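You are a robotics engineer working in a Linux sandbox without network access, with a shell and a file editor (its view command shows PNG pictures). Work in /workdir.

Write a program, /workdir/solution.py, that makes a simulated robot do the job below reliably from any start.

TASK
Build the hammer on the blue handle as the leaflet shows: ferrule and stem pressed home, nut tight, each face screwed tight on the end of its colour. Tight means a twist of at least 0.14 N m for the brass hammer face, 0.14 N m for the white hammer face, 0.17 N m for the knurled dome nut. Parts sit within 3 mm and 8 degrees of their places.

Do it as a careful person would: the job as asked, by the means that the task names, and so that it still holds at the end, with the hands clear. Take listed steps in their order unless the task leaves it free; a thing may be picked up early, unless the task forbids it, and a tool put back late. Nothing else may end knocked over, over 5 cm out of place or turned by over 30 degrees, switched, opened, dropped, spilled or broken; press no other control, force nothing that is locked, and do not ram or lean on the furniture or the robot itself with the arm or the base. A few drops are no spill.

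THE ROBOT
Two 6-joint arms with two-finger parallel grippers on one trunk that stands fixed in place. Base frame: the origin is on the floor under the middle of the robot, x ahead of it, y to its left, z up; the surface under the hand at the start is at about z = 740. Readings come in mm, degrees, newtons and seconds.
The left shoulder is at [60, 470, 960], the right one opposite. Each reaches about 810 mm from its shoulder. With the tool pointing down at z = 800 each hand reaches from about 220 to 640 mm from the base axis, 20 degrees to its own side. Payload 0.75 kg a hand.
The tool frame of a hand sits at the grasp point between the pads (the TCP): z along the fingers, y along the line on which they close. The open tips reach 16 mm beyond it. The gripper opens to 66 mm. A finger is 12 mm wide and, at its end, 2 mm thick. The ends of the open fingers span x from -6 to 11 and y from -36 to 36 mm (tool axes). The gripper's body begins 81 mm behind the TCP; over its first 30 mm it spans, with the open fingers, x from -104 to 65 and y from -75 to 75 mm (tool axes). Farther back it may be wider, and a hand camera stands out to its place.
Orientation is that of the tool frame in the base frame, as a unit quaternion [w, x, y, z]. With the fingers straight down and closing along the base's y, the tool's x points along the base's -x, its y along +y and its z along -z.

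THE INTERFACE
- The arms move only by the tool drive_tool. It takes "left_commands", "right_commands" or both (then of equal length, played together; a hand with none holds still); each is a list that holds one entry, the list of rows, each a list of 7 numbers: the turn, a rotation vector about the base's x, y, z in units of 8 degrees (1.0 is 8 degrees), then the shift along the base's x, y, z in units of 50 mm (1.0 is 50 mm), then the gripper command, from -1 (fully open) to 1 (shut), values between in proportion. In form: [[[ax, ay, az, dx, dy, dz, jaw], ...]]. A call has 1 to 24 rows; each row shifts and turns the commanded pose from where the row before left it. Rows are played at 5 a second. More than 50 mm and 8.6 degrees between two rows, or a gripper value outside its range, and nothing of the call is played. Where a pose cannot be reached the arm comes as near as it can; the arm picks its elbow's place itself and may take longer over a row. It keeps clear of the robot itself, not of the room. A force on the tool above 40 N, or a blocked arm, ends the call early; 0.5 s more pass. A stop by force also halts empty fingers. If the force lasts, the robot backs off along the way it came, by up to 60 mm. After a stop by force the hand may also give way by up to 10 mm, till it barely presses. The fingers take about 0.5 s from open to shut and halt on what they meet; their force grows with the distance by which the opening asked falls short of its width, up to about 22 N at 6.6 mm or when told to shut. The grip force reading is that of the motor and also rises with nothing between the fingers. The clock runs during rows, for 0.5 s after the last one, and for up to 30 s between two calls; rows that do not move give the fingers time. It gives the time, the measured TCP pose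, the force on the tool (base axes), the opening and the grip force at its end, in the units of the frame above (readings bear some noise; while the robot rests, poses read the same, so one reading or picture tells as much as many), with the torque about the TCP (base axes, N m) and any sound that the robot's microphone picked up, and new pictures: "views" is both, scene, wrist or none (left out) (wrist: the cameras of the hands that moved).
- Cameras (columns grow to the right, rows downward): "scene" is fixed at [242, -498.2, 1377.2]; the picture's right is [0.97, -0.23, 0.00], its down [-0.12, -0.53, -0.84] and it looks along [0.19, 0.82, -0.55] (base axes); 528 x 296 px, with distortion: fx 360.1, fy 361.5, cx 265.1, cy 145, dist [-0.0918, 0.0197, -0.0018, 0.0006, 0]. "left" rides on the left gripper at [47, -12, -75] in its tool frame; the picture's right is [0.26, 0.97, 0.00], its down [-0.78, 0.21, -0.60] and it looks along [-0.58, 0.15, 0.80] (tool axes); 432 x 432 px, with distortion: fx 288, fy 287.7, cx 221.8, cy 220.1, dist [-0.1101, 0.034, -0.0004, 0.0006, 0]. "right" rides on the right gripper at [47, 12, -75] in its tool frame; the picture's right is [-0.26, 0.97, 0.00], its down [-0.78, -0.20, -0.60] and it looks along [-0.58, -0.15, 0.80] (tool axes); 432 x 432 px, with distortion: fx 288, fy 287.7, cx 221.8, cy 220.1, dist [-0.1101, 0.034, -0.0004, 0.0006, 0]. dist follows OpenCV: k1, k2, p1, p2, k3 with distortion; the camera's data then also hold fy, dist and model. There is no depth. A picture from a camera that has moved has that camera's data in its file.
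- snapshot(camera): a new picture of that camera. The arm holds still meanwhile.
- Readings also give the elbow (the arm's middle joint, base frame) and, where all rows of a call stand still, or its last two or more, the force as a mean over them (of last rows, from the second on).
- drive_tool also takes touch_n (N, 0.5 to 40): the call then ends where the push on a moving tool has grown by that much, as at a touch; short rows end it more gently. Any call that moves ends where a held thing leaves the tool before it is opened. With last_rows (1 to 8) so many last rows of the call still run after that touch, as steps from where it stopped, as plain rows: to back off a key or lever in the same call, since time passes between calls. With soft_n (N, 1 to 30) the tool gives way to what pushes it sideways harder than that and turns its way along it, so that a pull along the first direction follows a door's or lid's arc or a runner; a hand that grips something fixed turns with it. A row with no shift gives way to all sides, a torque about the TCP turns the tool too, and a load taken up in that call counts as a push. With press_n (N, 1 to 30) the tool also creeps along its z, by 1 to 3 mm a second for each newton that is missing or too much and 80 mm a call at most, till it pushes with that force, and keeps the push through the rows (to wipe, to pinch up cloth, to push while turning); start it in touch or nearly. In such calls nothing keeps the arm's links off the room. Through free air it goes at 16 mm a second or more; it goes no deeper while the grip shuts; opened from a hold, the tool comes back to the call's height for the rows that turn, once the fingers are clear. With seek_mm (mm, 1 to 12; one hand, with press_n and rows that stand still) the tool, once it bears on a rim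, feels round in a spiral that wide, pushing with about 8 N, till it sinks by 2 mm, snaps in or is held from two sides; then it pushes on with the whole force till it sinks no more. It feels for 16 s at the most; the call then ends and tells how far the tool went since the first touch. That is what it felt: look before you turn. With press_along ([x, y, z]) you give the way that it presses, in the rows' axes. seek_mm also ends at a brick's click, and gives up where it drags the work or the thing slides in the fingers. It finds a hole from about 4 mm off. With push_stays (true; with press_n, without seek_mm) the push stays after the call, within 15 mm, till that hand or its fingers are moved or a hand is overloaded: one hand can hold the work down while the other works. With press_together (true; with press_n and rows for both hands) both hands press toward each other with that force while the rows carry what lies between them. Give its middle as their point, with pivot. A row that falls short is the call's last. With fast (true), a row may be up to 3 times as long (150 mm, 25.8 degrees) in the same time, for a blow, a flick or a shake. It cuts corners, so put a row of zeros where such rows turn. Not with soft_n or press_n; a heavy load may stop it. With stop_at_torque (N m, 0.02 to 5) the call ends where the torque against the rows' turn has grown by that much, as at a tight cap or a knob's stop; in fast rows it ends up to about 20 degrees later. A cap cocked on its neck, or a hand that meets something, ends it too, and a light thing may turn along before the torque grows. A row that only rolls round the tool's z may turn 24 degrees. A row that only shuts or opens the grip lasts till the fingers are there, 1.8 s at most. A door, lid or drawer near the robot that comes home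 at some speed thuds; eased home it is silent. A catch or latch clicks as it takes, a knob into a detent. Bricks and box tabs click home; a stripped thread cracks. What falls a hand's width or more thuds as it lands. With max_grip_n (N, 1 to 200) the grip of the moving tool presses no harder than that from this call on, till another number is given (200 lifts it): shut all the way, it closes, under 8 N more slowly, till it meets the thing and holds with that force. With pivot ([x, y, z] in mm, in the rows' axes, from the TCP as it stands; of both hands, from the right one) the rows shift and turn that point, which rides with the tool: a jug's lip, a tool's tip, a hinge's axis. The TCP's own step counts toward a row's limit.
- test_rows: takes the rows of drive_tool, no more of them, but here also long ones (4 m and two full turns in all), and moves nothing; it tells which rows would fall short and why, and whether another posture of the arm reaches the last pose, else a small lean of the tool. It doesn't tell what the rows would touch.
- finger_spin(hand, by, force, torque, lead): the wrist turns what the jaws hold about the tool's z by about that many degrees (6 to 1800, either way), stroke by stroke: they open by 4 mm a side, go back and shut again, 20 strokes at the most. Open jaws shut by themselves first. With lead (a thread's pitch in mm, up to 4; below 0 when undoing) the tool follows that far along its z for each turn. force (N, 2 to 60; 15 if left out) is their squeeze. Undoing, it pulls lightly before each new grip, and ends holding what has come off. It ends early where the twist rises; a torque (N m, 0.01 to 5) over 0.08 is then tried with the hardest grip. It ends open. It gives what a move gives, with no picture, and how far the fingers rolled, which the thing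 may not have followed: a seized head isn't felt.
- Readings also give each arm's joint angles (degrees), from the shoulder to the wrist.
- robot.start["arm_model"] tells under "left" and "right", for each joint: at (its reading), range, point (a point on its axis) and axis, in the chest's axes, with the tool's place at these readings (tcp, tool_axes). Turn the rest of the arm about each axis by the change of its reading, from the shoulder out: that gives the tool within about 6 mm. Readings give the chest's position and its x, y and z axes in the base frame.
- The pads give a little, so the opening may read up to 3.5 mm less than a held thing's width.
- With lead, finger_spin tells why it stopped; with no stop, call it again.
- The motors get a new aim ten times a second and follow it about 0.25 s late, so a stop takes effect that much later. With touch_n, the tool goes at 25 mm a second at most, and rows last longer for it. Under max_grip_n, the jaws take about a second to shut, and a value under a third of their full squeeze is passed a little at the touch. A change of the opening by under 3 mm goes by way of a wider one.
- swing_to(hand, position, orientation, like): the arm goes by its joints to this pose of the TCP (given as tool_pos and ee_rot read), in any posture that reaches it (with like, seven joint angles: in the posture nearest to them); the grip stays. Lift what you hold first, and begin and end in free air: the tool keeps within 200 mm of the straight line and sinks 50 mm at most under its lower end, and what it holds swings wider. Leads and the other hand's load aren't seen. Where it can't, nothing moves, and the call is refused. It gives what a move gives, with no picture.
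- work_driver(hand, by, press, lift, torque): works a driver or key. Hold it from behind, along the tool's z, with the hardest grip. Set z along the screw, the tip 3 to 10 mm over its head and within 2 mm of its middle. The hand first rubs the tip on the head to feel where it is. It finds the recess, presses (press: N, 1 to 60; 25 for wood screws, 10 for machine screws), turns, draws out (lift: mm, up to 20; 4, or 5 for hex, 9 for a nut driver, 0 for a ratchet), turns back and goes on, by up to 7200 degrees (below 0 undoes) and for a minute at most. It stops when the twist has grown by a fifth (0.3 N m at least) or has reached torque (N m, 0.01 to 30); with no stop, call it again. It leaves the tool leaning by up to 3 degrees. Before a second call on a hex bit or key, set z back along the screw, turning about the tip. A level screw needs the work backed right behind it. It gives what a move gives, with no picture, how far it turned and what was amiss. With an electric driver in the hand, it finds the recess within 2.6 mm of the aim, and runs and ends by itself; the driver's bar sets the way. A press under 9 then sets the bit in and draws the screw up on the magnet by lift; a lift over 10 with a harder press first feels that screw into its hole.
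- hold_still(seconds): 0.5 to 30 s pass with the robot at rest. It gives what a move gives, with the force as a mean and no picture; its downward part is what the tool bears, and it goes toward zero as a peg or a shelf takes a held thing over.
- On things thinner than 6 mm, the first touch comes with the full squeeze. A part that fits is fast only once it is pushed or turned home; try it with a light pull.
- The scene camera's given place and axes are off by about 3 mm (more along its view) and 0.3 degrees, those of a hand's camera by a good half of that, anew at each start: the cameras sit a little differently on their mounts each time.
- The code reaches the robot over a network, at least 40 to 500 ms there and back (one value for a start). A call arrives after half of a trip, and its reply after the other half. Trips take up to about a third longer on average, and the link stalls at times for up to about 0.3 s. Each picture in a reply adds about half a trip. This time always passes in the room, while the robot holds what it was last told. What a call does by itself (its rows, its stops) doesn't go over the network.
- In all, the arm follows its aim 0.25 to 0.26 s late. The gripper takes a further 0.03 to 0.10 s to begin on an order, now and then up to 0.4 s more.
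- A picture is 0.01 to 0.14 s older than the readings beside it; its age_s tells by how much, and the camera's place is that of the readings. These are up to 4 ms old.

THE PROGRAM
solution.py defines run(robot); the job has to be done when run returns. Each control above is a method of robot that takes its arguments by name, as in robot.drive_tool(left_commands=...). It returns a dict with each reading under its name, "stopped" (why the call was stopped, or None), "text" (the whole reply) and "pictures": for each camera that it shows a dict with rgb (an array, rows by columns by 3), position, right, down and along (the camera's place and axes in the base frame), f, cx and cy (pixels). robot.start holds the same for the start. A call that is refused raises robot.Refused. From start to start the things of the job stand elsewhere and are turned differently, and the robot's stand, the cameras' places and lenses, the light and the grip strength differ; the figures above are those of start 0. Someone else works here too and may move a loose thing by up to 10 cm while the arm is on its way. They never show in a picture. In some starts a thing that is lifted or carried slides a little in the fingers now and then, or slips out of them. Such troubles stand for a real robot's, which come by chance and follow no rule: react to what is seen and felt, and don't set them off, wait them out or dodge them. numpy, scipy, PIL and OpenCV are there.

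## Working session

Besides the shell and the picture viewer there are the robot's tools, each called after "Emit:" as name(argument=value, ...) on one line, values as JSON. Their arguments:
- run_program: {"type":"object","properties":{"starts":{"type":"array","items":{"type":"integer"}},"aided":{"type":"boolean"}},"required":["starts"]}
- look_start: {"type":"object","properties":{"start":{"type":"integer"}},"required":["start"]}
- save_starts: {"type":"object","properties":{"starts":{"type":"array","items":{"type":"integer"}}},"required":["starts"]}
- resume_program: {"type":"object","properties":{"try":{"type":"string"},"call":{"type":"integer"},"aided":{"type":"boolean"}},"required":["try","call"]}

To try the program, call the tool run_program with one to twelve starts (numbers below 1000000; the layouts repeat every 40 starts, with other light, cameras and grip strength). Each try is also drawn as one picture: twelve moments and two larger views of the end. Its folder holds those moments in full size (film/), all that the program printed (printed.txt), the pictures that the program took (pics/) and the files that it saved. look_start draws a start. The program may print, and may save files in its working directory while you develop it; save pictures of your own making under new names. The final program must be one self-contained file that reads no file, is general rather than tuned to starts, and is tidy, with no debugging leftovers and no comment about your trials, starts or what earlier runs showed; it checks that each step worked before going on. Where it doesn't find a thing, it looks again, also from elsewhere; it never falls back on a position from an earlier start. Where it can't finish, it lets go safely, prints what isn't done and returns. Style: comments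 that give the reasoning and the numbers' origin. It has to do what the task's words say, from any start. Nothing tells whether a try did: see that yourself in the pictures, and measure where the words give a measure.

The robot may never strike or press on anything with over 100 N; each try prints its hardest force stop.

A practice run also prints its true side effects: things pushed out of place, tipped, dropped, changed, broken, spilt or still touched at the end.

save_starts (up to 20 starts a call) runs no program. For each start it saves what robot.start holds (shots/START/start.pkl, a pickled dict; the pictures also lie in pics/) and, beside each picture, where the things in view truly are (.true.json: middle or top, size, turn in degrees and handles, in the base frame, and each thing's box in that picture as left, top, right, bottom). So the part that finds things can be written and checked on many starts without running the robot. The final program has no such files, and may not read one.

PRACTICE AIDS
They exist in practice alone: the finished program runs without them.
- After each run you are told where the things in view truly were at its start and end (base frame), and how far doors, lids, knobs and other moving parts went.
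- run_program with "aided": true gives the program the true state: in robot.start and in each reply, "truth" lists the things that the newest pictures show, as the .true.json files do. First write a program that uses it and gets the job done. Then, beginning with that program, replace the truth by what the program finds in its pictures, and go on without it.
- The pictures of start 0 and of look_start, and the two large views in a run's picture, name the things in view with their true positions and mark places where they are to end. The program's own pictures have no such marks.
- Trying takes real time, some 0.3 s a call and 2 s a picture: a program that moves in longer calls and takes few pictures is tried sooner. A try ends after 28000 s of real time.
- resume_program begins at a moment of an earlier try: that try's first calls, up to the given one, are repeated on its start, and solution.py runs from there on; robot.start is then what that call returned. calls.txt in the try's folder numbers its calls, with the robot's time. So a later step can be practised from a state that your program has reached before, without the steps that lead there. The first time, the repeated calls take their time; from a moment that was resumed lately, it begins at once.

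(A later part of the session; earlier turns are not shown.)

```bash
cd /workdir && cat src/a_geometry.py src/b_shapes.py
```

```text
"""Builds the leaflet's hammer on the blue handle.

Lengths are in mm, angles in degrees, poses are 4x4 matrices. All work is planned in the bench
frame: origin where the handle's axis meets the top of the parts board, x toward the leaflet, z up.
"""
import itertools
import re
from collections import deque, namedtuple
from copy import copy
from functools import cached_property, lru_cache

import cv2
import numpy as np
from numpy.linalg import inv, norm
from scipy.sparse.csgraph import dijkstra
from scipy.spatial import ConvexHull
from scipy.spatial.transform import Rotation


class Trouble(Exception):
    """A step did not work; the message says what was seen or felt."""


class Stopped(Trouble):
    """The robot ended a move by itself."""


# ------------------------------------------------------------------------------------ geometry

X, Y, Z = np.eye(3)


def unit(vector):
    return vector / (norm(vector, axis=-1, keepdims=True) + 1e-12)


def angle(a, b):
    return np.degrees(np.arccos(np.clip(np.sum(unit(a) * unit(b), axis=-1), -1, 1)))


def grid(*axes):
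    return np.array(list(itertools.product(*axes)), float)


def pose(rotation, position):
    rotation, position = np.asarray(rotation, float), np.asarray(position, float)
    out = np.zeros(np.broadcast_shapes(rotation.shape[:-2], position.shape[:-1]) + (4, 4))
    out[..., :3, :3], out[..., :3, 3], out[..., 3, 3] = rotation, position, 1
    return out


def shift(vector):
    return pose(np.eye(3), vector)


def turn(axis, degrees=1.0):
    """The turn about an axis through the origin; an array of angles gives an array of poses."""
    vector = np.radians(np.asarray(degrees, float)[..., None] * axis)
    matrix = Rotation.from_rotvec(vector.reshape(-1, 3)).as_matrix()
    return pose(matrix.reshape(vector.shape[:-1] + (3, 3)), np.zeros(3))


def twist(six):
    """The pose made of a shift (first three numbers) and a rotation vector (last three)."""
    six = np.asarray(six, float)
    return shift(six[..., :3]) @ turn(six[..., 3:])


def untwist(poses):
    vector = Rotation.from_matrix(poses[..., :3, :3].reshape(-1, 3, 3)).as_rotvec(degrees=True)
    return np.concatenate([poses[..., :3, 3], vector.reshape(poses.shape[:-2] + (3,))], axis=-1)


def frame(origin, z, x_hint=None):
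    """A pose with the given z axis, whose x axis is as near to the hint as can be."""
    z = unit(np.asarray(z, float))
    if x_hint is None:
        x_hint = X if abs(z[0]) < 0.9 else Y
    y = unit(np.cross(z, x_hint))
    return pose(np.stack(np.broadcast_arrays(np.cross(y, z), y, z), axis=-1), origin)


def apply(poses, points):
    """Moves a point or a list of points by a pose, or by each of an array of poses."""
    points = np.asarray(points, float)
    moved = np.atleast_2d(points) @ np.swapaxes(poses[..., :3, :3], -1, -2) + poses[..., None, :3, 3]
    return moved[..., 0, :] if points.ndim == 1 else moved


def between(start, end, fractions):
    """Poses on the straight way from one pose to another."""
    return start @ twist(np.asarray(fractions)[..., None] * untwist(inv(start) @ end))


class Solid:
    """A convex body, kept as the planes of its faces."""

    def __init__(self, corners):
        self.corners = np.asarray(corners, float)
        self.planes = np.unique(ConvexHull(self.corners).equations.round(5), axis=0)

    @classmethod
    def box(cls, xs, ys, zs):
        return cls(grid(xs, ys, zs))

    @classmethod
    def cylinder(cls, radius, zs, x=0.0, y=0.0):
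        around = np.radians(np.arange(0, 360, 30))
        return cls([(x + radius * np.cos(a), y + radius * np.sin(a), z) for a in around for z in zs])

    def moved(self, by):
        other = object.__new__(Solid)
        other.corners, other.planes = apply(by, self.corners), self.planes @ inv(by)
        return other

    def distance(self, points):
        """Negative inside; outside it never overrates the gap."""
        heights = self.planes[:, :3] @ points.reshape(-1, 3).T + self.planes[:, 3:]
        return heights.max(axis=0).reshape(points.shape[:-1])

    def hides(self, eye, points, grow=0.0):
        """Which of the sight lines from the eye to the points pass through the body."""
        start = self.planes[:, :3] @ eye + self.planes[:, 3] - grow
        slope = (points - eye) @ self.planes[:, :3].T
        crossing = -start / np.where(abs(slope) < 1e-9, 1e-9, slope)
        enters = np.where(slope <= -1e-9, crossing, 0).max(axis=-1)
        leaves = np.where(slope > -1e-9, crossing, 1).min(axis=-1)
        return np.maximum(enters, 0) < np.minimum(leaves, 1)

    def skin(self, spacing):
        """Points about that far apart all over the surface, the corners among them."""
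        points = [self.corners]
        for a, b, c in self.corners[ConvexHull(self.corners).simplices]:
            n = int(2 * max(norm(b - a), norm(c - a), norm(c - b)) / spacing) + 1
            i, j = np.triu_indices(n + 1)
            points.append(a + np.outer(i, b - a) / n + np.outer(n - j, c - a) / n)
        points = np.concatenate(points)
        first = np.unique(np.floor(points / spacing), axis=0, return_index=True)[1]
        return points[np.union1d(first, np.arange(len(self.corners)))]


def gaps(points, solids, limit):
    """The distance from each point to the nearest of the solids, up to the limit."""
    columns = np.ascontiguousarray(points.reshape(-1, 3).T)
    out = np.full(columns.shape[1], float(limit))
    for solid in solids:
        low, high = solid.corners.min(axis=0) - limit, solid.corners.max(axis=0) + limit
        near = np.flatnonzero(np.all((columns > low[:, None]) & (columns < high[:, None]), axis=0))
        if len(near):
            out[near] = np.minimum(out[near], solid.distance(columns[:, near].T))
    return out.reshape(points.shape[:-1])
# -------------------------------------------------------------------------------------- shapes
# Sizes not given by the task were measured by fitting these shapes to calibrated hand pictures.
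# A shape's outline(eye) gives the edge points seen from there, their directions (the shape lies
# to the left of them in the picture) and, for each, the colour channel that rises outward.

ANY, BRIGHTER, BLUER, GREENER, REDDER = range(5)

TABLE_Z, MAT_Z = -14.0, -12.0
BOARD = (-135, 115), (-230, 230), (-10.5, 0)
MAT = (-155, 300), (-250.2, 250.2), (TABLE_Z, MAT_Z)
LIP = (107, 115), (-230, 230), (0, 21.6)
BLOCK = (-40.15, 40.15), (-50.15, 50.15), (0, 36.3)
HOLDER = (25, 65), (135, 195), (0, 30)
REST = (20, 64), (-145, -125), (0, 8)
HANDLE_TOP = 153.5


def line(a, b, count, trim=0.0):
    a, b = np.array(a, float), np.array(b, float)
    along = trim + (1 - 2 * trim) * (np.arange(count) + 0.5) / count
    return a + np.outer(along, b - a), np.tile(unit(b - a), (count, 1))


def circle(radius, z, count):
    around = 2 * np.pi * np.arange(count) / count
    cos, sin = np.cos(around), np.sin(around)
    return np.c_[radius * cos, radius * sin, np.full(count, z)], np.c_[-sin, cos, 0 * cos]


def box_outline(box, eye, counts):
    """The edges of a box between a face that looks at the eye and one that does not."""
    pieces = [(np.zeros((0, 3)), np.zeros((0, 3)))]
    for k, high_i, high_j in itertools.product(range(3), (0, 1), (0, 1)):
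        i, j = (k + 1) % 3, (k + 2) % 3
        sees_i = (eye[i] > box[i][high_i]) == high_i
        sees_j = (eye[j] > box[j][high_j]) == high_j
        if counts[k] and sees_i != sees_j:
            ends = np.zeros((2, 3))
            ends[:, i], ends[:, j], ends[:, k] = box[i][high_i], box[j][high_j], box[k]
            pieces.append(line(*(ends if (high_i == high_j) == sees_i else ends[::-1]), counts[k]))
    return joined(pieces)


def joined(pieces):
    return tuple(np.concatenate(column) for column in zip(*pieces))


def chosen(points, directions, keep, channel):
    return points[keep], directions[keep], np.full(len(points), channel)[keep]


class Turned:
    """A shape of revolution about z, given by (radius, height) from bottom to top, outside and in the bore.

    A third number marks a corner that is sharp enough to show as a line even when both its sides are seen.
    """

    def __init__(self, outside, bore=(), channel=ANY):
        self.outside, self.bore = (np.array([p[:2] for p in side], float).reshape(-1, 2) for side in (outside, bore))
        self.channel = channel
        self.radius, self.length = self.outside.max(axis=0)
        ring = [*outside, *(bore[::-1] or [(0, self.length), (0, outside[0][1])])]
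        self.corners, self.sharp = np.array([p[:2] for p in ring], float), np.array([len(p) > 2 for p in ring])
        self.sides = np.roll(self.corners, -1, axis=0) - self.corners
        self.normals = unit(self.sides)[:, ::-1] * (1, -1)
        # Points round each corner, and stations along each side, about 1.5 mm apart.
        counts = np.rint(4 * self.corners[:, 0]).astype(int)
        self.of_corner = np.repeat(np.arange(len(ring)), counts)
        self.around = np.concatenate([2 * np.pi * np.arange(n) / max(n, 1) for n in counts])
        counts = np.rint(norm(self.sides, axis=1) / 1.5).astype(int)
        self.of_side = np.repeat(np.arange(len(ring)), counts)
        along = np.concatenate([(np.arange(n) + 0.5) / max(n, 1) for n in counts])
        self.stations = self.corners[self.of_side] + along[:, None] * self.sides[self.of_side]

    def radius_at(self, heights):
        return np.interp(heights, self.outside[:, 1], self.outside[:, 0], left=0, right=0)

    def contains(self, points):
        radii, heights = np.hypot(points[..., 0], points[..., 1]), points[..., 2]
        hollow = np.interp(heights, self.bore[:, 1], self.bore[:, 0], left=0, right=0) if len(self.bore) else 0
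        return (radii >= hollow + 0.02) & (radii < self.radius_at(heights) - 0.02)

    def hides(self, eye, points):
        """Tests each sight line just off its point, and all along where it passes the shape."""
        middle, rays = self.outside[[0, -1], 1].mean(), unit(eye - points)
        size = np.hypot(self.radius, self.length - middle)
        passing = np.sum((middle * Z - points) * rays, axis=1) + np.arange(-size, size, 2.5)[:, None]
        steps = np.r_[np.outer([0.4, 1, 2], np.ones(len(points))), passing.clip(3.5)]
        return self.contains(points + steps[..., None] * rays).any(axis=0)

    def outline(self, eye):
        def swept(flat, around):
            return np.c_[flat[:, 0] * np.cos(around), flat[:, 0] * np.sin(around), flat[:, 1]]

        points = swept(self.corners[self.of_corner], self.around)
        before, after = (swept(self.normals[self.of_corner - k], self.around) for k in (1, 0))
        facing = np.array([np.sum(normal * unit(eye - points), axis=1) for normal in (before, after)])
        rim = facing.prod(axis=0) < 0
        keep = rim | (self.sharp[self.of_corner] & (facing.min(axis=0) > 0.15))
        tangents = np.c_[-np.sin(self.around), np.cos(self.around), 0 * self.around]
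        outer = rim & (self.of_corner < len(self.outside))
        pieces = [(points[keep], tangents[keep], (before + after)[keep], outer[keep])]
        # Along a side, the sight line grazes where it is square to the normal.
        normals = self.normals[self.of_side]
        cosine = ((self.stations[:, 0] - normals[:, 1] * (eye[2] - self.stations[:, 1]) / (normals[:, 0] + 1e-9))
                  / (norm(eye[:2]) + 1e-9))
        keep = (abs(cosine) < 0.97) & (normals[:, 0] > 0)
        for side in (1, -1):
            around = np.arctan2(eye[1], eye[0]) + side * np.arccos(cosine[keep])
            pieces.append((swept(self.stations[keep], around), swept(unit(self.sides)[self.of_side][keep], around),
                           swept(normals[keep], around), np.ones(len(around), bool)))
        points, directions, outward, outer = joined(pieces)
        directions *= np.where(np.sum(np.cross(points - eye, directions) * outward, axis=1) > 0, 1, -1)[:, None]
        return chosen(points, directions, ~self.hides(eye, points), np.where(outer, self.channel, ANY))


class Drilled:
    """A box that stands on z = 0, with a hole along z."""

    def __init__(self, box, radius):
        self.box, self.radius, self.solid = box, radius, Solid.box(*box)

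    def outline(self, eye):
        mouth = circle(self.radius, self.box[2][1] * (eye[2] > 0), 24)
        return chosen(*joined([box_outline(self.box, eye, (16, 14, 14)), mouth]), slice(None), ANY)

    def hides(self, eye, points):
        return self.solid.hides(eye, points, -0.1)


class Group:
    """Shapes that belong together, each with its pose."""

    def __init__(self, members, radius=None, length=None):
        self.members, self.radius, self.length = members, radius, length

    def outline(self, eye):
        pieces = []
        for shape, at in self.members:
            points, directions, channels = shape.outline(apply(inv(at), eye))
            pieces.append((apply(at, points), directions @ at[:3, :3].T, channels))
        points, directions, channels = joined(pieces)
        return chosen(points, directions, ~self.hides(eye, points), channels)

    def hides(self, eye, points):
        return np.any([shape.hides(apply(inv(at), eye), apply(inv(at), points)) for shape, at in self.members], axis=0)


# A part's z axis points away from what it is put on, and z = 0 is the end that goes on first.
HANDLE = Turned([(0, 37), (12.2, 37.01), (12.9, 58), (14, 96), (14, 120), (13.5, 140.2), (12.7, 141.5), (10.4, 141.51),
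                 (10.4, 152.7), (9.7, HANDLE_TOP)], [(0, 120), (7.2, 120.01), (7.3, 152.7, 1), (8, HANDLE_TOP)], REDDER)
FERRULE = Turned([(13.6, 0), (13.9, 0.3), (13.95, 10.8), (13.1, 11.6)],
                 [(11.5, 0), (10.9, 0.7), (10.95, 10.7, 1), (11.7, 11.6)], BLUER)
STEM = Turned([(6.3, 0), (7, 0.7), (7, 29.9), (13.5, 29.91), (13.5, 33.1, 1), (4.87, 33.11), (4.87, 90), (3.9, 90.5),
               (3.9, 103), (3, 104, 1)])
SLEEVE = Turned([(11.6, 0, 1), (11.6, 2.7), (8.5, 10), (8.5, 28), (10.6, 32), (10.6, 34, 1)],
                [(6, 0), (5.35, 0.8, 1), (5.35, 33.2, 1), (6, 34)])
NUT = Turned([(11.95, 0, 1), (11.95, 12, 1), (9.6, 15.3), (5, 17.5), (0, 18)],
             [(4.2, 0), (3.4, 0.8, 1), (3.4, 13), (0, 13.01)])
# The head has its white end toward +y, and a thinner stud there than on its brass end.
BARREL = [(12.7, -11), (12.7, -3.8, 1), (12.7, 0, 1)]
WHITE_END, BRASS_END = (frame((0, 24 * side, 13), side * Y) for side in (1, -1))
HEAD = Group([(Drilled(((-13.9, 13.9), (-12.95, 12.95), (0.1, 25.9)), 5.2), np.eye(4)),
              (Turned(BARREL + [(2.9, 0.01), (2.9, 5.5), (2.3, 6), (2.3, 7.5)]), WHITE_END),
              (Turned(BARREL + [(3.9, 0.01), (3.9, 5), (3.2, 5.5), (3.2, 7.8)]), BRASS_END)], 14, 26)
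FACE_BORE = [(4.15, 0), (3.3, 0.9, 1), (3.3, 9), (0, 9.01)]
BRASS_FACE = Turned([(13.55, 0), (13.9, 0.55, 1), (14, 15.3), (12.45, 17.3, 1)], FACE_BORE, BLUER)
WHITE_FACE = Turned([(13.55, 0), (13.9, 0.55, 1), (13.9, 15.3), (13.3, 16.7), (11.5, 17.3)], FACE_BORE)


class Bench:
    """What stands fast: mat, parts board, steel block and handle. The cameras locate by it."""
    board, lip, block = Solid.box(*BOARD), Solid.box(*LIP), Solid.box(*BLOCK)
    handle = Solid.cylinder(15, (36, 141))
    neck = Solid.cylinder(11, (141, HANDLE_TOP))
    table, mat = Solid.box((-190, 500), (-900, 900), (-60, TABLE_Z)), Solid.box(*MAT)
    holder, rest = Solid.box(*HOLDER), Solid.box(*REST)
    wall = Solid.box((-900, 900), (570, 700), (-60, 900))
    bottles, cloths = Solid.box((-130, 400), (-900, -350), (-60, 80)), Solid.box((-130, 400), (320, 900), (-60, 55))
    floors = [table, mat, board, rest]
    fixtures = [lip, block, holder, wall, bottles, cloths]

    @classmethod
    def outline(cls, eye):
        def clear(points, *solids):
            return ~np.any([s.hides(eye, points, 3) for s in solids + (cls.handle, cls.neck)], axis=0)

        pieces = []
        p, d = box_outline(BOARD, eye, (24, 40, 0))
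        pieces.append(chosen(p, d, clear(p, cls.block) & (p[:, 0] < 100), BLUER))
        p, d = box_outline(LIP, eye, (0, 40, 0))
        pieces.append(chosen(p, d, clear(p, cls.block) & (p[:, 2] > 5) & (p[:, 0] > 110), BLUER))
        p, d = box_outline(MAT, eye, (20, 20, 0))
        pieces.append(chosen(p, d, clear(p, cls.block, cls.board) & (p[:, 0] < 120), GREENER))
        p, d = box_outline(BLOCK, eye, (12, 14, 5))
        pieces.append(chosen(p, d, clear(p), BRIGHTER))
        return joined(pieces)

    @staticmethod
    def height(points):
        """The level of what is under these points."""
        level = np.full(points.shape[:-1], TABLE_Z)
        for box in (MAT, BOARD, REST, LIP, HOLDER, BLOCK):
            over = np.all([(box[k][0] < points[..., k]) & (points[..., k] < box[k][1]) for k in (0, 1)], axis=0)
            level = np.where(over, box[2][1], level)
        return level


class Leaflet:
    """An A3 sheet on a stand, from the middle of its lower edge; it leans back by 30 degrees."""
    solid = Solid.box((-3, 150), (-215, 215), (-12, 300))

    @staticmethod
    def stood(x, yaw=0.0):
        return shift((x, 0, -5)) @ turn(Z, yaw) @ turn(Y, 30)

    @staticmethod
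    def outline(eye):
        corners = [(0, -210, 250), (0, -210, 0), (0, 210, 0), (0, 210, 250)]
        return chosen(*joined([line(a, b, 30) for a, b in zip(corners, corners[1:])]), slice(None), ANY)


class Hand:
    """The gripper at one opening, in the tool frame. A finger's y counts from its pad."""
    TIP = 16.1
    PAD_X = 3.5  # the middle of the fingertip
    BLADE = [(8.6, -0.3, TIP), (-1.2, -0.3, TIP), (8.6, 2.4, TIP), (-1.2, 2.4, TIP), (19.5, 5, -38),
             (19.5, 26, -38), (-21, 26, -38), *grid((-30, 19.5), (7.6, 26), (-62,))]
    KNUCKLE = [(x, y, z) for x, z in ((19, -38), (25, -44), (27, -50), (25, -57), (19, -61)) for y in (5.5, 26)]
    SLIDER = grid((-28, 20), (7.3, 30), (-60, -85))
    RAIL = Solid.box((-30, 30), (-75, 75), (-115, -81))
    CAMERA = Solid.box((30, 66), (-26, 26), (-100, -68))
    BRACKET = Solid.box((-108, -40), (-36, 36), (-165, -92))
    MOTOR = Solid.box((-45, 32), (-36, 36), (-225, -115))

    def __init__(self, opening):
        self.opening = opening
        self.fingers = [Solid((np.array(piece) + Y * opening / 2) * (1, side, 1))
                        for piece in (self.BLADE, self.KNUCKLE, self.SLIDER) for side in (1, -1)]
        self.solids = self.fingers + [self.RAIL, self.CAMERA, self.BRACKET, self.MOTOR]

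    @staticmethod
    @lru_cache(maxsize=None)
    def at(opening):
        return Hand(opening)

    @cached_property
    def skin(self):
        """Points all over the hand, and the berth that each needs: more where its place is less sure."""
        points = np.concatenate([solid.skin(9 if k < 2 else 26) for k, solid in enumerate(self.solids)])
        return points, np.interp(-points[:, 2], (0, 100), (0, 2))

    def outline(self, eye):
        p, d = joined([line((19.4, 26.05, -38), (8.55, 2.44, self.TIP), 24, 0.06),
                       line((8.55, -0.27, self.TIP), (-1.15, -0.27, self.TIP), 8, 0.16),
                       line((-1.15, -0.27, self.TIP), (-27.8, 7.3, -56), 24, 0.02)])
        p, mirror = p + Y * self.opening / 2, np.array([1, -1, 1])
        return chosen(np.r_[p, p * mirror], np.r_[d, -d * mirror], slice(None), BRIGHTER)
```

```bash
cd /workdir && cat src/c_vision.py src/h_finding.py src/g_cell.py
```

```text
# -------------------------------------------------------------------------------------- vision

class View:
    """One picture, the pose of its camera, and the solids that may stand in the way."""

    def __init__(self, picture):
        self.rgb = np.asarray(picture["rgb"])
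        self.focal = np.array([picture["f"], picture.get("fy", picture["f"])])
        self.centre = np.array([picture["cx"], picture["cy"]])
        self.distortion = np.array(picture.get("dist", np.zeros(5)), float)
        self.pose = frame(picture["position"], picture["along"], picture["right"])
        self.size = np.array(self.rgb.shape[1::-1])
        self.screens, self.fingers = [], []  # the fingers are kept in the camera's own frame

    @property
    def eye(self):
        return self.pose[:3, 3]

    def pixels(self, local):
        """Pixels of points in the camera's frame; far outside the picture for those behind it."""
        x, y = np.moveaxis(local[..., :2] / np.maximum(local[..., 2:], 1e-3), -1, 0).clip(-3, 3)
        k1, k2, p1, p2, k3 = self.distortion
        r2 = np.minimum(x * x + y * y, 1.6)
        gain = 1 + r2 * (k1 + r2 * (k2 + r2 * k3))
        return self.centre + self.focal * np.stack([x * gain + 2 * p1 * x * y + p2 * (r2 + 2 * x * x),
                                                    y * gain + 2 * p2 * x * y + p1 * (r2 + 2 * y * y)], axis=-1)

    def project(self, points):
        return self.pixels((points - self.eye) @ self.pose[:3, :3])

    def rays(self, pixels):
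        matrix = np.r_[np.c_[np.diag(self.focal), self.centre], [Z]]
        flat = cv2.undistortPoints(pixels.reshape(-1, 1, 2).astype(float), matrix, self.distortion)[:, 0]
        return unit(np.c_[flat, np.ones(len(flat))] @ self.pose[:3, :3].T).reshape(pixels.shape[:-1] + (3,))

    def sees(self, points, screens=()):
        pixels = self.project(points)
        seen = np.all((pixels > 4) & (pixels < self.size - 5), axis=-1)
        for solid in (*[finger.moved(self.pose) for finger in self.fingers], *self.screens, *screens):
            seen[seen] = ~solid.hides(self.eye, points[seen], 0.8)
        return seen

    def normals(self, points, directions):
        along = unit(self.project(points + 0.1 * directions) - self.project(points))
        return np.stack([-along[..., 1], along[..., 0]], axis=-1)

    @cached_property
    def light(self):
        """The picture with its gamma undone: only there does blur leave an edge in its place."""
        return ((self.rgb / 255.0) ** 2.2).astype(np.float32)

    @cached_property
    def channels(self):
        """Log brightness and log colour ratios, whose steps do not depend on light or colour cast."""
        red, green, blue = np.moveaxis(np.log(cv2.GaussianBlur(self.rgb.astype(np.float32), (0, 0), 0.7) + 12), 2, 0)
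        return {BRIGHTER: (red + green) / 2, BLUER: 2 * (blue - red),
                GREENER: 3 * green - 1.5 * (red + blue), REDDER: red - blue}

    @cached_property
    def contours(self):
        """Each pixel's edge as a vector up to 1 long, at twice the angle of its normal, so that signs drop out."""
        root = cv2.GaussianBlur(np.sqrt(self.light), (0, 0), 0.8)
        across, down = cv2.Sobel(root, -1, 1, 0) / 8, cv2.Sobel(root, -1, 0, 1) / 8
        doubled = np.dstack([(across ** 2 - down ** 2).sum(axis=2), 2 * (across * down).sum(axis=2)])
        size = norm(doubled, axis=2)
        # Set against grain and against its strongest neighbour, so a strong edge is no wider than a weak one.
        return doubled / (cv2.dilate(size, np.ones((3, 3))) + 0.015 ** 2)[..., None]

    def edges(self, pixels, normals, channels, reach):
        """How far along each normal the best edge within reach lies, and its strength (0 to 1)."""
        offset, strength = np.zeros(len(pixels)), np.zeros(len(pixels))
        for channel in np.unique(channels):
            these = channels == channel
            at, normal, span, rough, sure = pixels[these], normals[these], reach, 0.0, 1.0
            if channel != ANY:
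                step = profile_steps(self.channels[channel], at, normal, reach)[0][..., 0]
                rough, sure = best_peak(step, step / 0.1, reach)
                at, span = at + normal * rough[:, None], 2
            step, level = profile_steps(self.light, at, normal, span)
            step = norm(step, axis=2)
            # Grain grows with the root of the light; 0.08 is some five times what it gives.
            fine, clear = best_peak(step, step / (np.sqrt(level.mean(axis=2)) + 0.05) / 0.08, span)
            offset[these], strength[these] = rough + fine, np.sqrt(sure * clear) if channel != ANY else clear
        return offset, strength


def sample(image, pixels):
    """The picture's values at a two-dimensional array of pixels."""
    pixels = pixels.astype(np.float32)
    values = cv2.remap(image, pixels[..., 0], pixels[..., 1], cv2.INTER_LINEAR, borderMode=cv2.BORDER_REPLICATE)
    return np.atleast_3d(values)


def profile_steps(image, pixels, normals, reach):
    """The change per pixel and the level along each normal, at half pixels, over 3 pixels' width."""
    line_pixels = pixels[:, None] + np.arange(-reach - 1, reach + 1.1, 0.5)[:, None] * normals[:, None]
    aside = np.stack([-normals[:, 1], normals[:, 0]], axis=1)[:, None]
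    profile = sum(sample(image, line_pixels + k * aside) for k in (-1, 0, 1)) / 3
    return profile[:, 2:] - profile[:, :-2], profile[:, 1:-1]


def best_peak(step, strength, reach):
    places = np.arange(-reach, reach + 0.1, 0.5)
    before, here, after = step[:, :-2], step[:, 1:-1], step[:, 2:]
    strength = np.where((here >= before) & (here > after), strength[:, 1:-1].clip(0, 2), 0)
    pick = np.arange(len(step)), (strength * np.exp(-(places / reach) ** 2)).argmax(axis=1)
    bend = np.minimum(before[pick] - 2 * here[pick] + after[pick], -1e-9)
    return places[pick[1]] + (0.25 * (before[pick] - after[pick]) / bend).clip(-1, 1), strength[pick].clip(0, 1)


class Fit:
    """Moves a shape till its outline lies on the edges in the views.

    The move is a twist about the pivot, whose covariance is known beforehand. After the fit,
    pose is the shape's, move the twist, information what the pictures alone say about it,
    count the number of outline points in sight, and support the share of them on an edge.
    """
    NOISE = 0.5  # px; twice the scatter of single edge points, as neighbours share their errors

    def __init__(self, shape, start, views, covariance, reaches, pivot=None, screens=(), first=None):
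        pivot = start if pivot is None else pivot
        prior = inv(covariance)
        self.pose = start if first is None else first
        self.move = untwist(inv(pivot) @ self.pose @ inv(start) @ pivot)
        for reach in reaches:
            moved_pivot = pivot @ shift(self.move[:3])
            slopes, offsets, strengths = joined([self.measure(shape, v, moved_pivot, reach, screens) for v in views])
            step, scale = np.zeros(6), max(reach / 4, 0.5)
            for _ in range(4):
                miss = offsets - slopes @ step
                weights = strengths / (1 + (miss / scale) ** 2) / max(self.NOISE, scale) ** 2
                self.information = slopes.T @ (slopes * weights[:, None])
                step = np.linalg.solve(self.information + prior, slopes.T @ (weights * offsets) - prior @ self.move)
            self.move = np.r_[self.move[:3] + step[:3], untwist(turn(step[3:]) @ turn(self.move[3:]))[3:]]
            self.pose = pivot @ twist(self.move) @ inv(pivot) @ start
        self.count = len(offsets)
        self.support = np.sum(strengths * np.exp(-(offsets - slopes @ step) ** 2 / 2)) / max(self.count, 1)
        self.covariance = inv(self.information + prior)

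    def measure(self, shape, view, pivot, reach, screens):
        """For each outline point in sight: its pixel shift per unit of twist, and the edge near it."""
        points, directions, channels = shape.outline(apply(inv(self.pose), view.eye))
        points, directions = apply(self.pose, points), directions @ self.pose[:3, :3].T
        seen = view.sees(points, screens)
        if not seen.any():
            return np.zeros((0, 6)), np.zeros(0), np.zeros(0)
        points = points[seen]
        pixels, normals = view.project(points), view.normals(points, directions[seen])
        nudged = apply(pivot @ NUDGES @ inv(pivot), points)
        slopes = np.sum((view.project(nudged) - pixels) * normals, axis=2).T / NUDGE
        return (slopes, *view.edges(pixels, normals, channels[seen], reach))


NUDGE = 0.01
NUDGES = twist(NUDGE * np.eye(6))


def scan(shape, poses, offsets, views, blur=1.0):
    """For each pose, shifted by each offset: how well the shape's outline lies along contours (up to 1)."""
    scores, counts = np.zeros((len(poses), len(offsets))), np.full((len(poses), 1), 10.0)
    for view in views:
        contours = cv2.GaussianBlur(view.contours, (0, 0), blur)
        for k, start in enumerate(poses):
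            points, directions, _ = shape.outline(apply(inv(start), view.eye))
            points, directions = apply(start, points), directions @ start[:3, :3].T
            seen = view.sees(points)
            if seen.any():
                u, v = view.normals(points[seen], directions[seen]).T
                found = sample(contours, view.project(points[seen] + offsets[:, None]))
                scores[k] += found[..., 0] @ (u * u - v * v) + found[..., 1] @ (2 * u * v)
                counts[k] += seen.sum()
    return scores / counts


def peaks(scores, poses, offsets, count):
    """The best poses of a scan that differ from one another by 3 mm or 12 degrees."""
    found = []
    for flat in np.argsort(-scores, axis=None)[:400]:
        candidate = shift(offsets[flat % len(offsets)]) @ poses[flat // len(offsets)]
        if all(norm((candidate - other)[:3] * (10, 10, 10, 1)) > 3 for other in found):
            found.append(candidate)
            if len(found) == count:
                break
    return found


def search_near(shape, start, views, covariance):
    """A fit that first scans round the start, twice as far as the covariance suggests."""
    offsets = grid(*[np.linspace(-2, 2, 1 + 2 * int(2 * d)) * d * (d >= 0.5) for d in np.sqrt(np.diag(covariance)[:3])])
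    offsets = offsets @ start[:3, :3].T
    starts = [start, *peaks(scan(shape, [start], offsets, views), [start], offsets, 3)]
    return max((Fit(shape, start, views, covariance, (4, 3, 2, 2), first=first) for first in starts),
               key=lambda fit: fit.support)


def spread(mm, degrees):
    """The covariance of a pose that may be that far off; each is one number or three."""
    return np.diag(np.r_[np.broadcast_to(mm, 3), np.broadcast_to(degrees, 3)] ** 2.0)


def best_camera(view, cameras, blur):
    """Of many poses of the camera, the one from which the bench's outline best matches the picture."""
    slopes = np.zeros((len(view.channels) + 1, *(view.size[::-1] + 2), 2), np.float32)
    for channel, image in view.channels.items():
        slope = np.dstack([cv2.Sobel(image, -1, 1, 0), cv2.Sobel(image, -1, 0, 1)]) / 8
        size = norm(slope, axis=2, keepdims=True)
        slopes[channel, 1:-1, 1:-1] = cv2.GaussianBlur(slope * size / (size ** 2 + 0.01), (0, 0), blur)
    points, directions, channels = Bench.outline(cameras[:, :3, 3].mean(axis=0))
    scores = []
    for some in np.array_split(inv(cameras), len(cameras) // 1000 + 1):
        pixels = view.pixels(apply(some, points))
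        along = unit(view.pixels(apply(some, points + directions)) - pixels)
        u, v = np.moveaxis(np.clip(np.rint(pixels).astype(int) + 1, 0, view.size + 1), -1, 0)
        slope = slopes[channels, v, u]
        scores.append(np.sum(slope[..., 1] * along[..., 0] - slope[..., 0] * along[..., 1], axis=1))
    return cameras[np.concatenate(scores).argmax()]


def find_bench(view, table_height):
    """The bench's pose in the frame of the view's camera pose, with the fit that proves it."""
    middle, camera = np.array([450.0, 0.0, 0.0]), view.pose
    # First all that the arms can reach, then the neighbourhood of the best match.
    for span, step, blur in (((250, 350, 30), (12, 12, 5), 3), ((12, 12, 5), (3, 3, 1), 1.5)):
        places = middle + grid(*[np.arange(-a, a + 1, b) for a, b in zip(span, step)])
        benches = shift(places * (1, 1, 0) + Z * (table_height - TABLE_Z)) @ turn(Z, places[:, 2])
        bench = camera @ inv(best_camera(view, inv(benches) @ camera, blur))
        middle = untwist(bench)[[0, 1, 5]]
    return Fit(Bench, bench, [view], spread((10, 10, 3), (0.3, 0.3, 2)), (4, 3, 2))
# ------------------------------------------------------------------------------------- finding

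def floor_points(cell, spacing):
    """Where a loose part can lie: between the table's edge, the leaflet, the bottles and the cloths."""
    points = grid(np.arange(-186, 200, spacing), np.arange(-330, 315, spacing), [0])
    points[:, 2] = Bench.height(points)
    return points[gaps(points + 10 * Z, [Leaflet.solid.moved(cell.leaflet), Bench.handle], 20) > 5]


def heading(azimuth, elevation):
    return (turn(Z, azimuth) @ turn(Y, -np.asarray(elevation)))[..., :3, 0]


def viewpoints(arm, cameras):
    """The postures for those of the camera poses that the arm can take up well clear of everything."""
    postures = arm.calibration.joints(cameras.reshape(-1, 4, 4) @ inv(arm.mount))
    postures = postures[leeway(postures) > 3]
    if len(postures):
        postures = postures[arm.clearance(postures, arm.cell.solids() + arm.other.solids()) >= Arm.TRAVEL_GAP]
    return postures


def calibrate(arm):
    """Looks at the bench from four postures that differ in every joint, so that the joints' errors come apart."""
    side = 1 if arm.name == "left" else -1
    for x, y, distance, elevation, azimuth, roll in ((-20, 90, 400, 75, 130, 0), (-20, 60, 350, 60, 150, 60),
                                                     (-30, 0, 380, 70, 100, -60), (-40, 130, 300, 88, 100, 100)):
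        outward = heading(side * azimuth + np.array([-20, 0, 20]), elevation)
        cameras = frame((x, side * y, 0) + distance * outward, -outward)[:, None] @ turn(Z, np.arange(0, 360, 20))
        postures = viewpoints(arm, cameras)
        if len(postures):
            arm.travel(postures[abs(postures[:, 5] - roll).argmin()])
            arm.snapshot()
    arm.find_mount(arm.views)
    for view in arm.views:
        arm.sight_bench(view)
    arm.cell.views += arm.views


def look_round(arm, count):
    """Takes pictures of what has been seen least, each from a new place."""
    cell, random = arm.cell, arm.cell.random
    points, screens = floor_points(cell, 20) + 6 * Z, cell.screens()
    cell.park(arm.other)
    if arm.opening < WIDE_OPEN - 3 and not arm.held:
        cell.park(arm)
        arm.open(WIDE_OPEN)
    for _ in range(count):
        wanted, trial = 0.5 ** np.sum([view.sees(points, screens) for view in cell.views], axis=0), copy(arm.views[-1])
        trial.fingers, trial.screens = arm.fingers_in_view(), screens
        outward = heading(random.uniform(0, 360, 500), random.uniform(60, 90, 500))
        eyes = random.choice(points, 500) + random.uniform(260, 330, (500, 1)) * outward

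        def worth(posture):
            trial.pose = arm.calibration.tool(posture) @ arm.mount
            sharpness = (300 / norm(points - trial.eye, axis=1)) ** 3
            return np.sum(wanted * sharpness * trial.sees(points)) / (3000 + sweep(posture, arm.joints))

        postures = viewpoints(arm, frame(eyes, -outward) @ turn(Z, random.uniform(0, 360, 500)))
        arm.travel(max(postures, key=worth, default=arm.joints))
        cell.views.append(arm.look())


def find_leaflet(cell):
    poses = [Leaflet.stood(155, yaw) for yaw in range(-6, 7, 2)]
    offsets = grid(range(-30, 60, 2), range(-40, 41, 3), [0])
    start = peaks(scan(Leaflet, poses, offsets, cell.views), poses, offsets, 1)[0]
    fit = Fit(Leaflet, start, cell.views, spread((3, 5, 3), (0.5, 0.5, 2)), (4, 3, 2))
    if fit.support > 0.6:
        cell.leaflet = fit.pose


def survey(cell):
    """Calibrates both arms and finds what lies about."""
    for arm in cell.arms[::-1]:
        arm.aim(arm.joints + arm.lead.mean(axis=0))
        cell.park(arm)
    for arm in cell.arms[::-1]:
        cell.park(arm.other)
        calibrate(arm)
        find_leaflet(cell)
        look_round(arm, 3)
        if len(arm.calibration.sightings) < 4:
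            raise Trouble(f"the {arm.name} camera does not make out the bench")
# ---------------------------------------------------------------------------------------- cell

class Cell:
    """The robot, and all that is known of what stands round it."""
    # Upper arm upright, forearm level and turned a little inward, hand down: high and out of the way.
    PARK = {"left": (-15, 0, 85, 0, 80, 0), "right": (15, 0, 85, 0, 80, 0)}

    def __init__(self, robot):
        self.robot, self.reply, self.sounds = robot, robot.start, []
        self.parts, self.clutter, self.random = make_parts(), [], np.random.default_rng(0)
        self.views = []  # the pictures from above that still show things as they lie
        self.handle, self.flats = make_holds()
        self.hammer = np.eye(4)  # its pose: it can spin and lean in its block
        self.leaflet = Leaflet.stood(LIP[0][1] + 10)  # as near as it can be, till it is seen
        self.bench = find_bench(View(robot.start["pictures"]["scene"]), 740).pose
        chest = np.array(robot.start["chest position"])
        self.arms = [Arm(self, name, shift(chest + robot.start["arm_model"][name]["point"][1]))
                     for name in ("left", "right")]

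    def call(self, control, **arguments):
        try:
            reply = getattr(self.robot, control)(**arguments)
        except self.robot.Refused as refusal:
            raise Trouble(f"{control} was refused: {refusal}") from refusal
        self.reply = {**self.reply, **reply}
        self.sounds += re.findall("[a-z]+", str(reply.get("heard") or ""))
        return reply

    def loose_solids(self, but=()):
        but = [*but, *[arm.held for arm in self.arms]]
        return self.clutter + [solid.moved(part.pose) for part in self.parts for solid in part.solids
                               if part.pose is not None and not part.mounted and part not in but]

    def hammer_solids(self, before=None):
        """The hammer as it stands, or as it will stand when that part's turn comes."""
        parts = self.parts[:self.parts.index(before)] if before else [part for part in self.parts if part.mounted]
        solids = [Bench.handle, Bench.neck] + [solid.moved(part.place) for part in parts for solid in part.solids]
        return [solid.moved(self.hammer) for solid in solids]

    def surroundings(self, but=(), sink=0.0):
        """All but the hammer and the arms. Fingertips may come nearer to the floors by the sink."""
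        deck = Solid.box((-300, 190), (-650, 650), (700, 838)).moved(inv(self.bench))  # carries the arms
        floors = [floor.moved(shift(-sink * Z)) for floor in Bench.floors]
        return [deck, Leaflet.solid.moved(self.leaflet), *floors, *Bench.fixtures, *self.loose_solids(but)]

    def solids(self):
        return self.surroundings() + self.hammer_solids()

    def screens(self):
        """What can hide a loose part."""
        return [Bench.board, Bench.lip, Bench.block, Bench.holder, *self.hammer_solids()]

    def park(self, arm):
        if sweep(arm.joints, self.PARK[arm.name]) > 30:
            arm.travel(self.PARK[arm.name])
```

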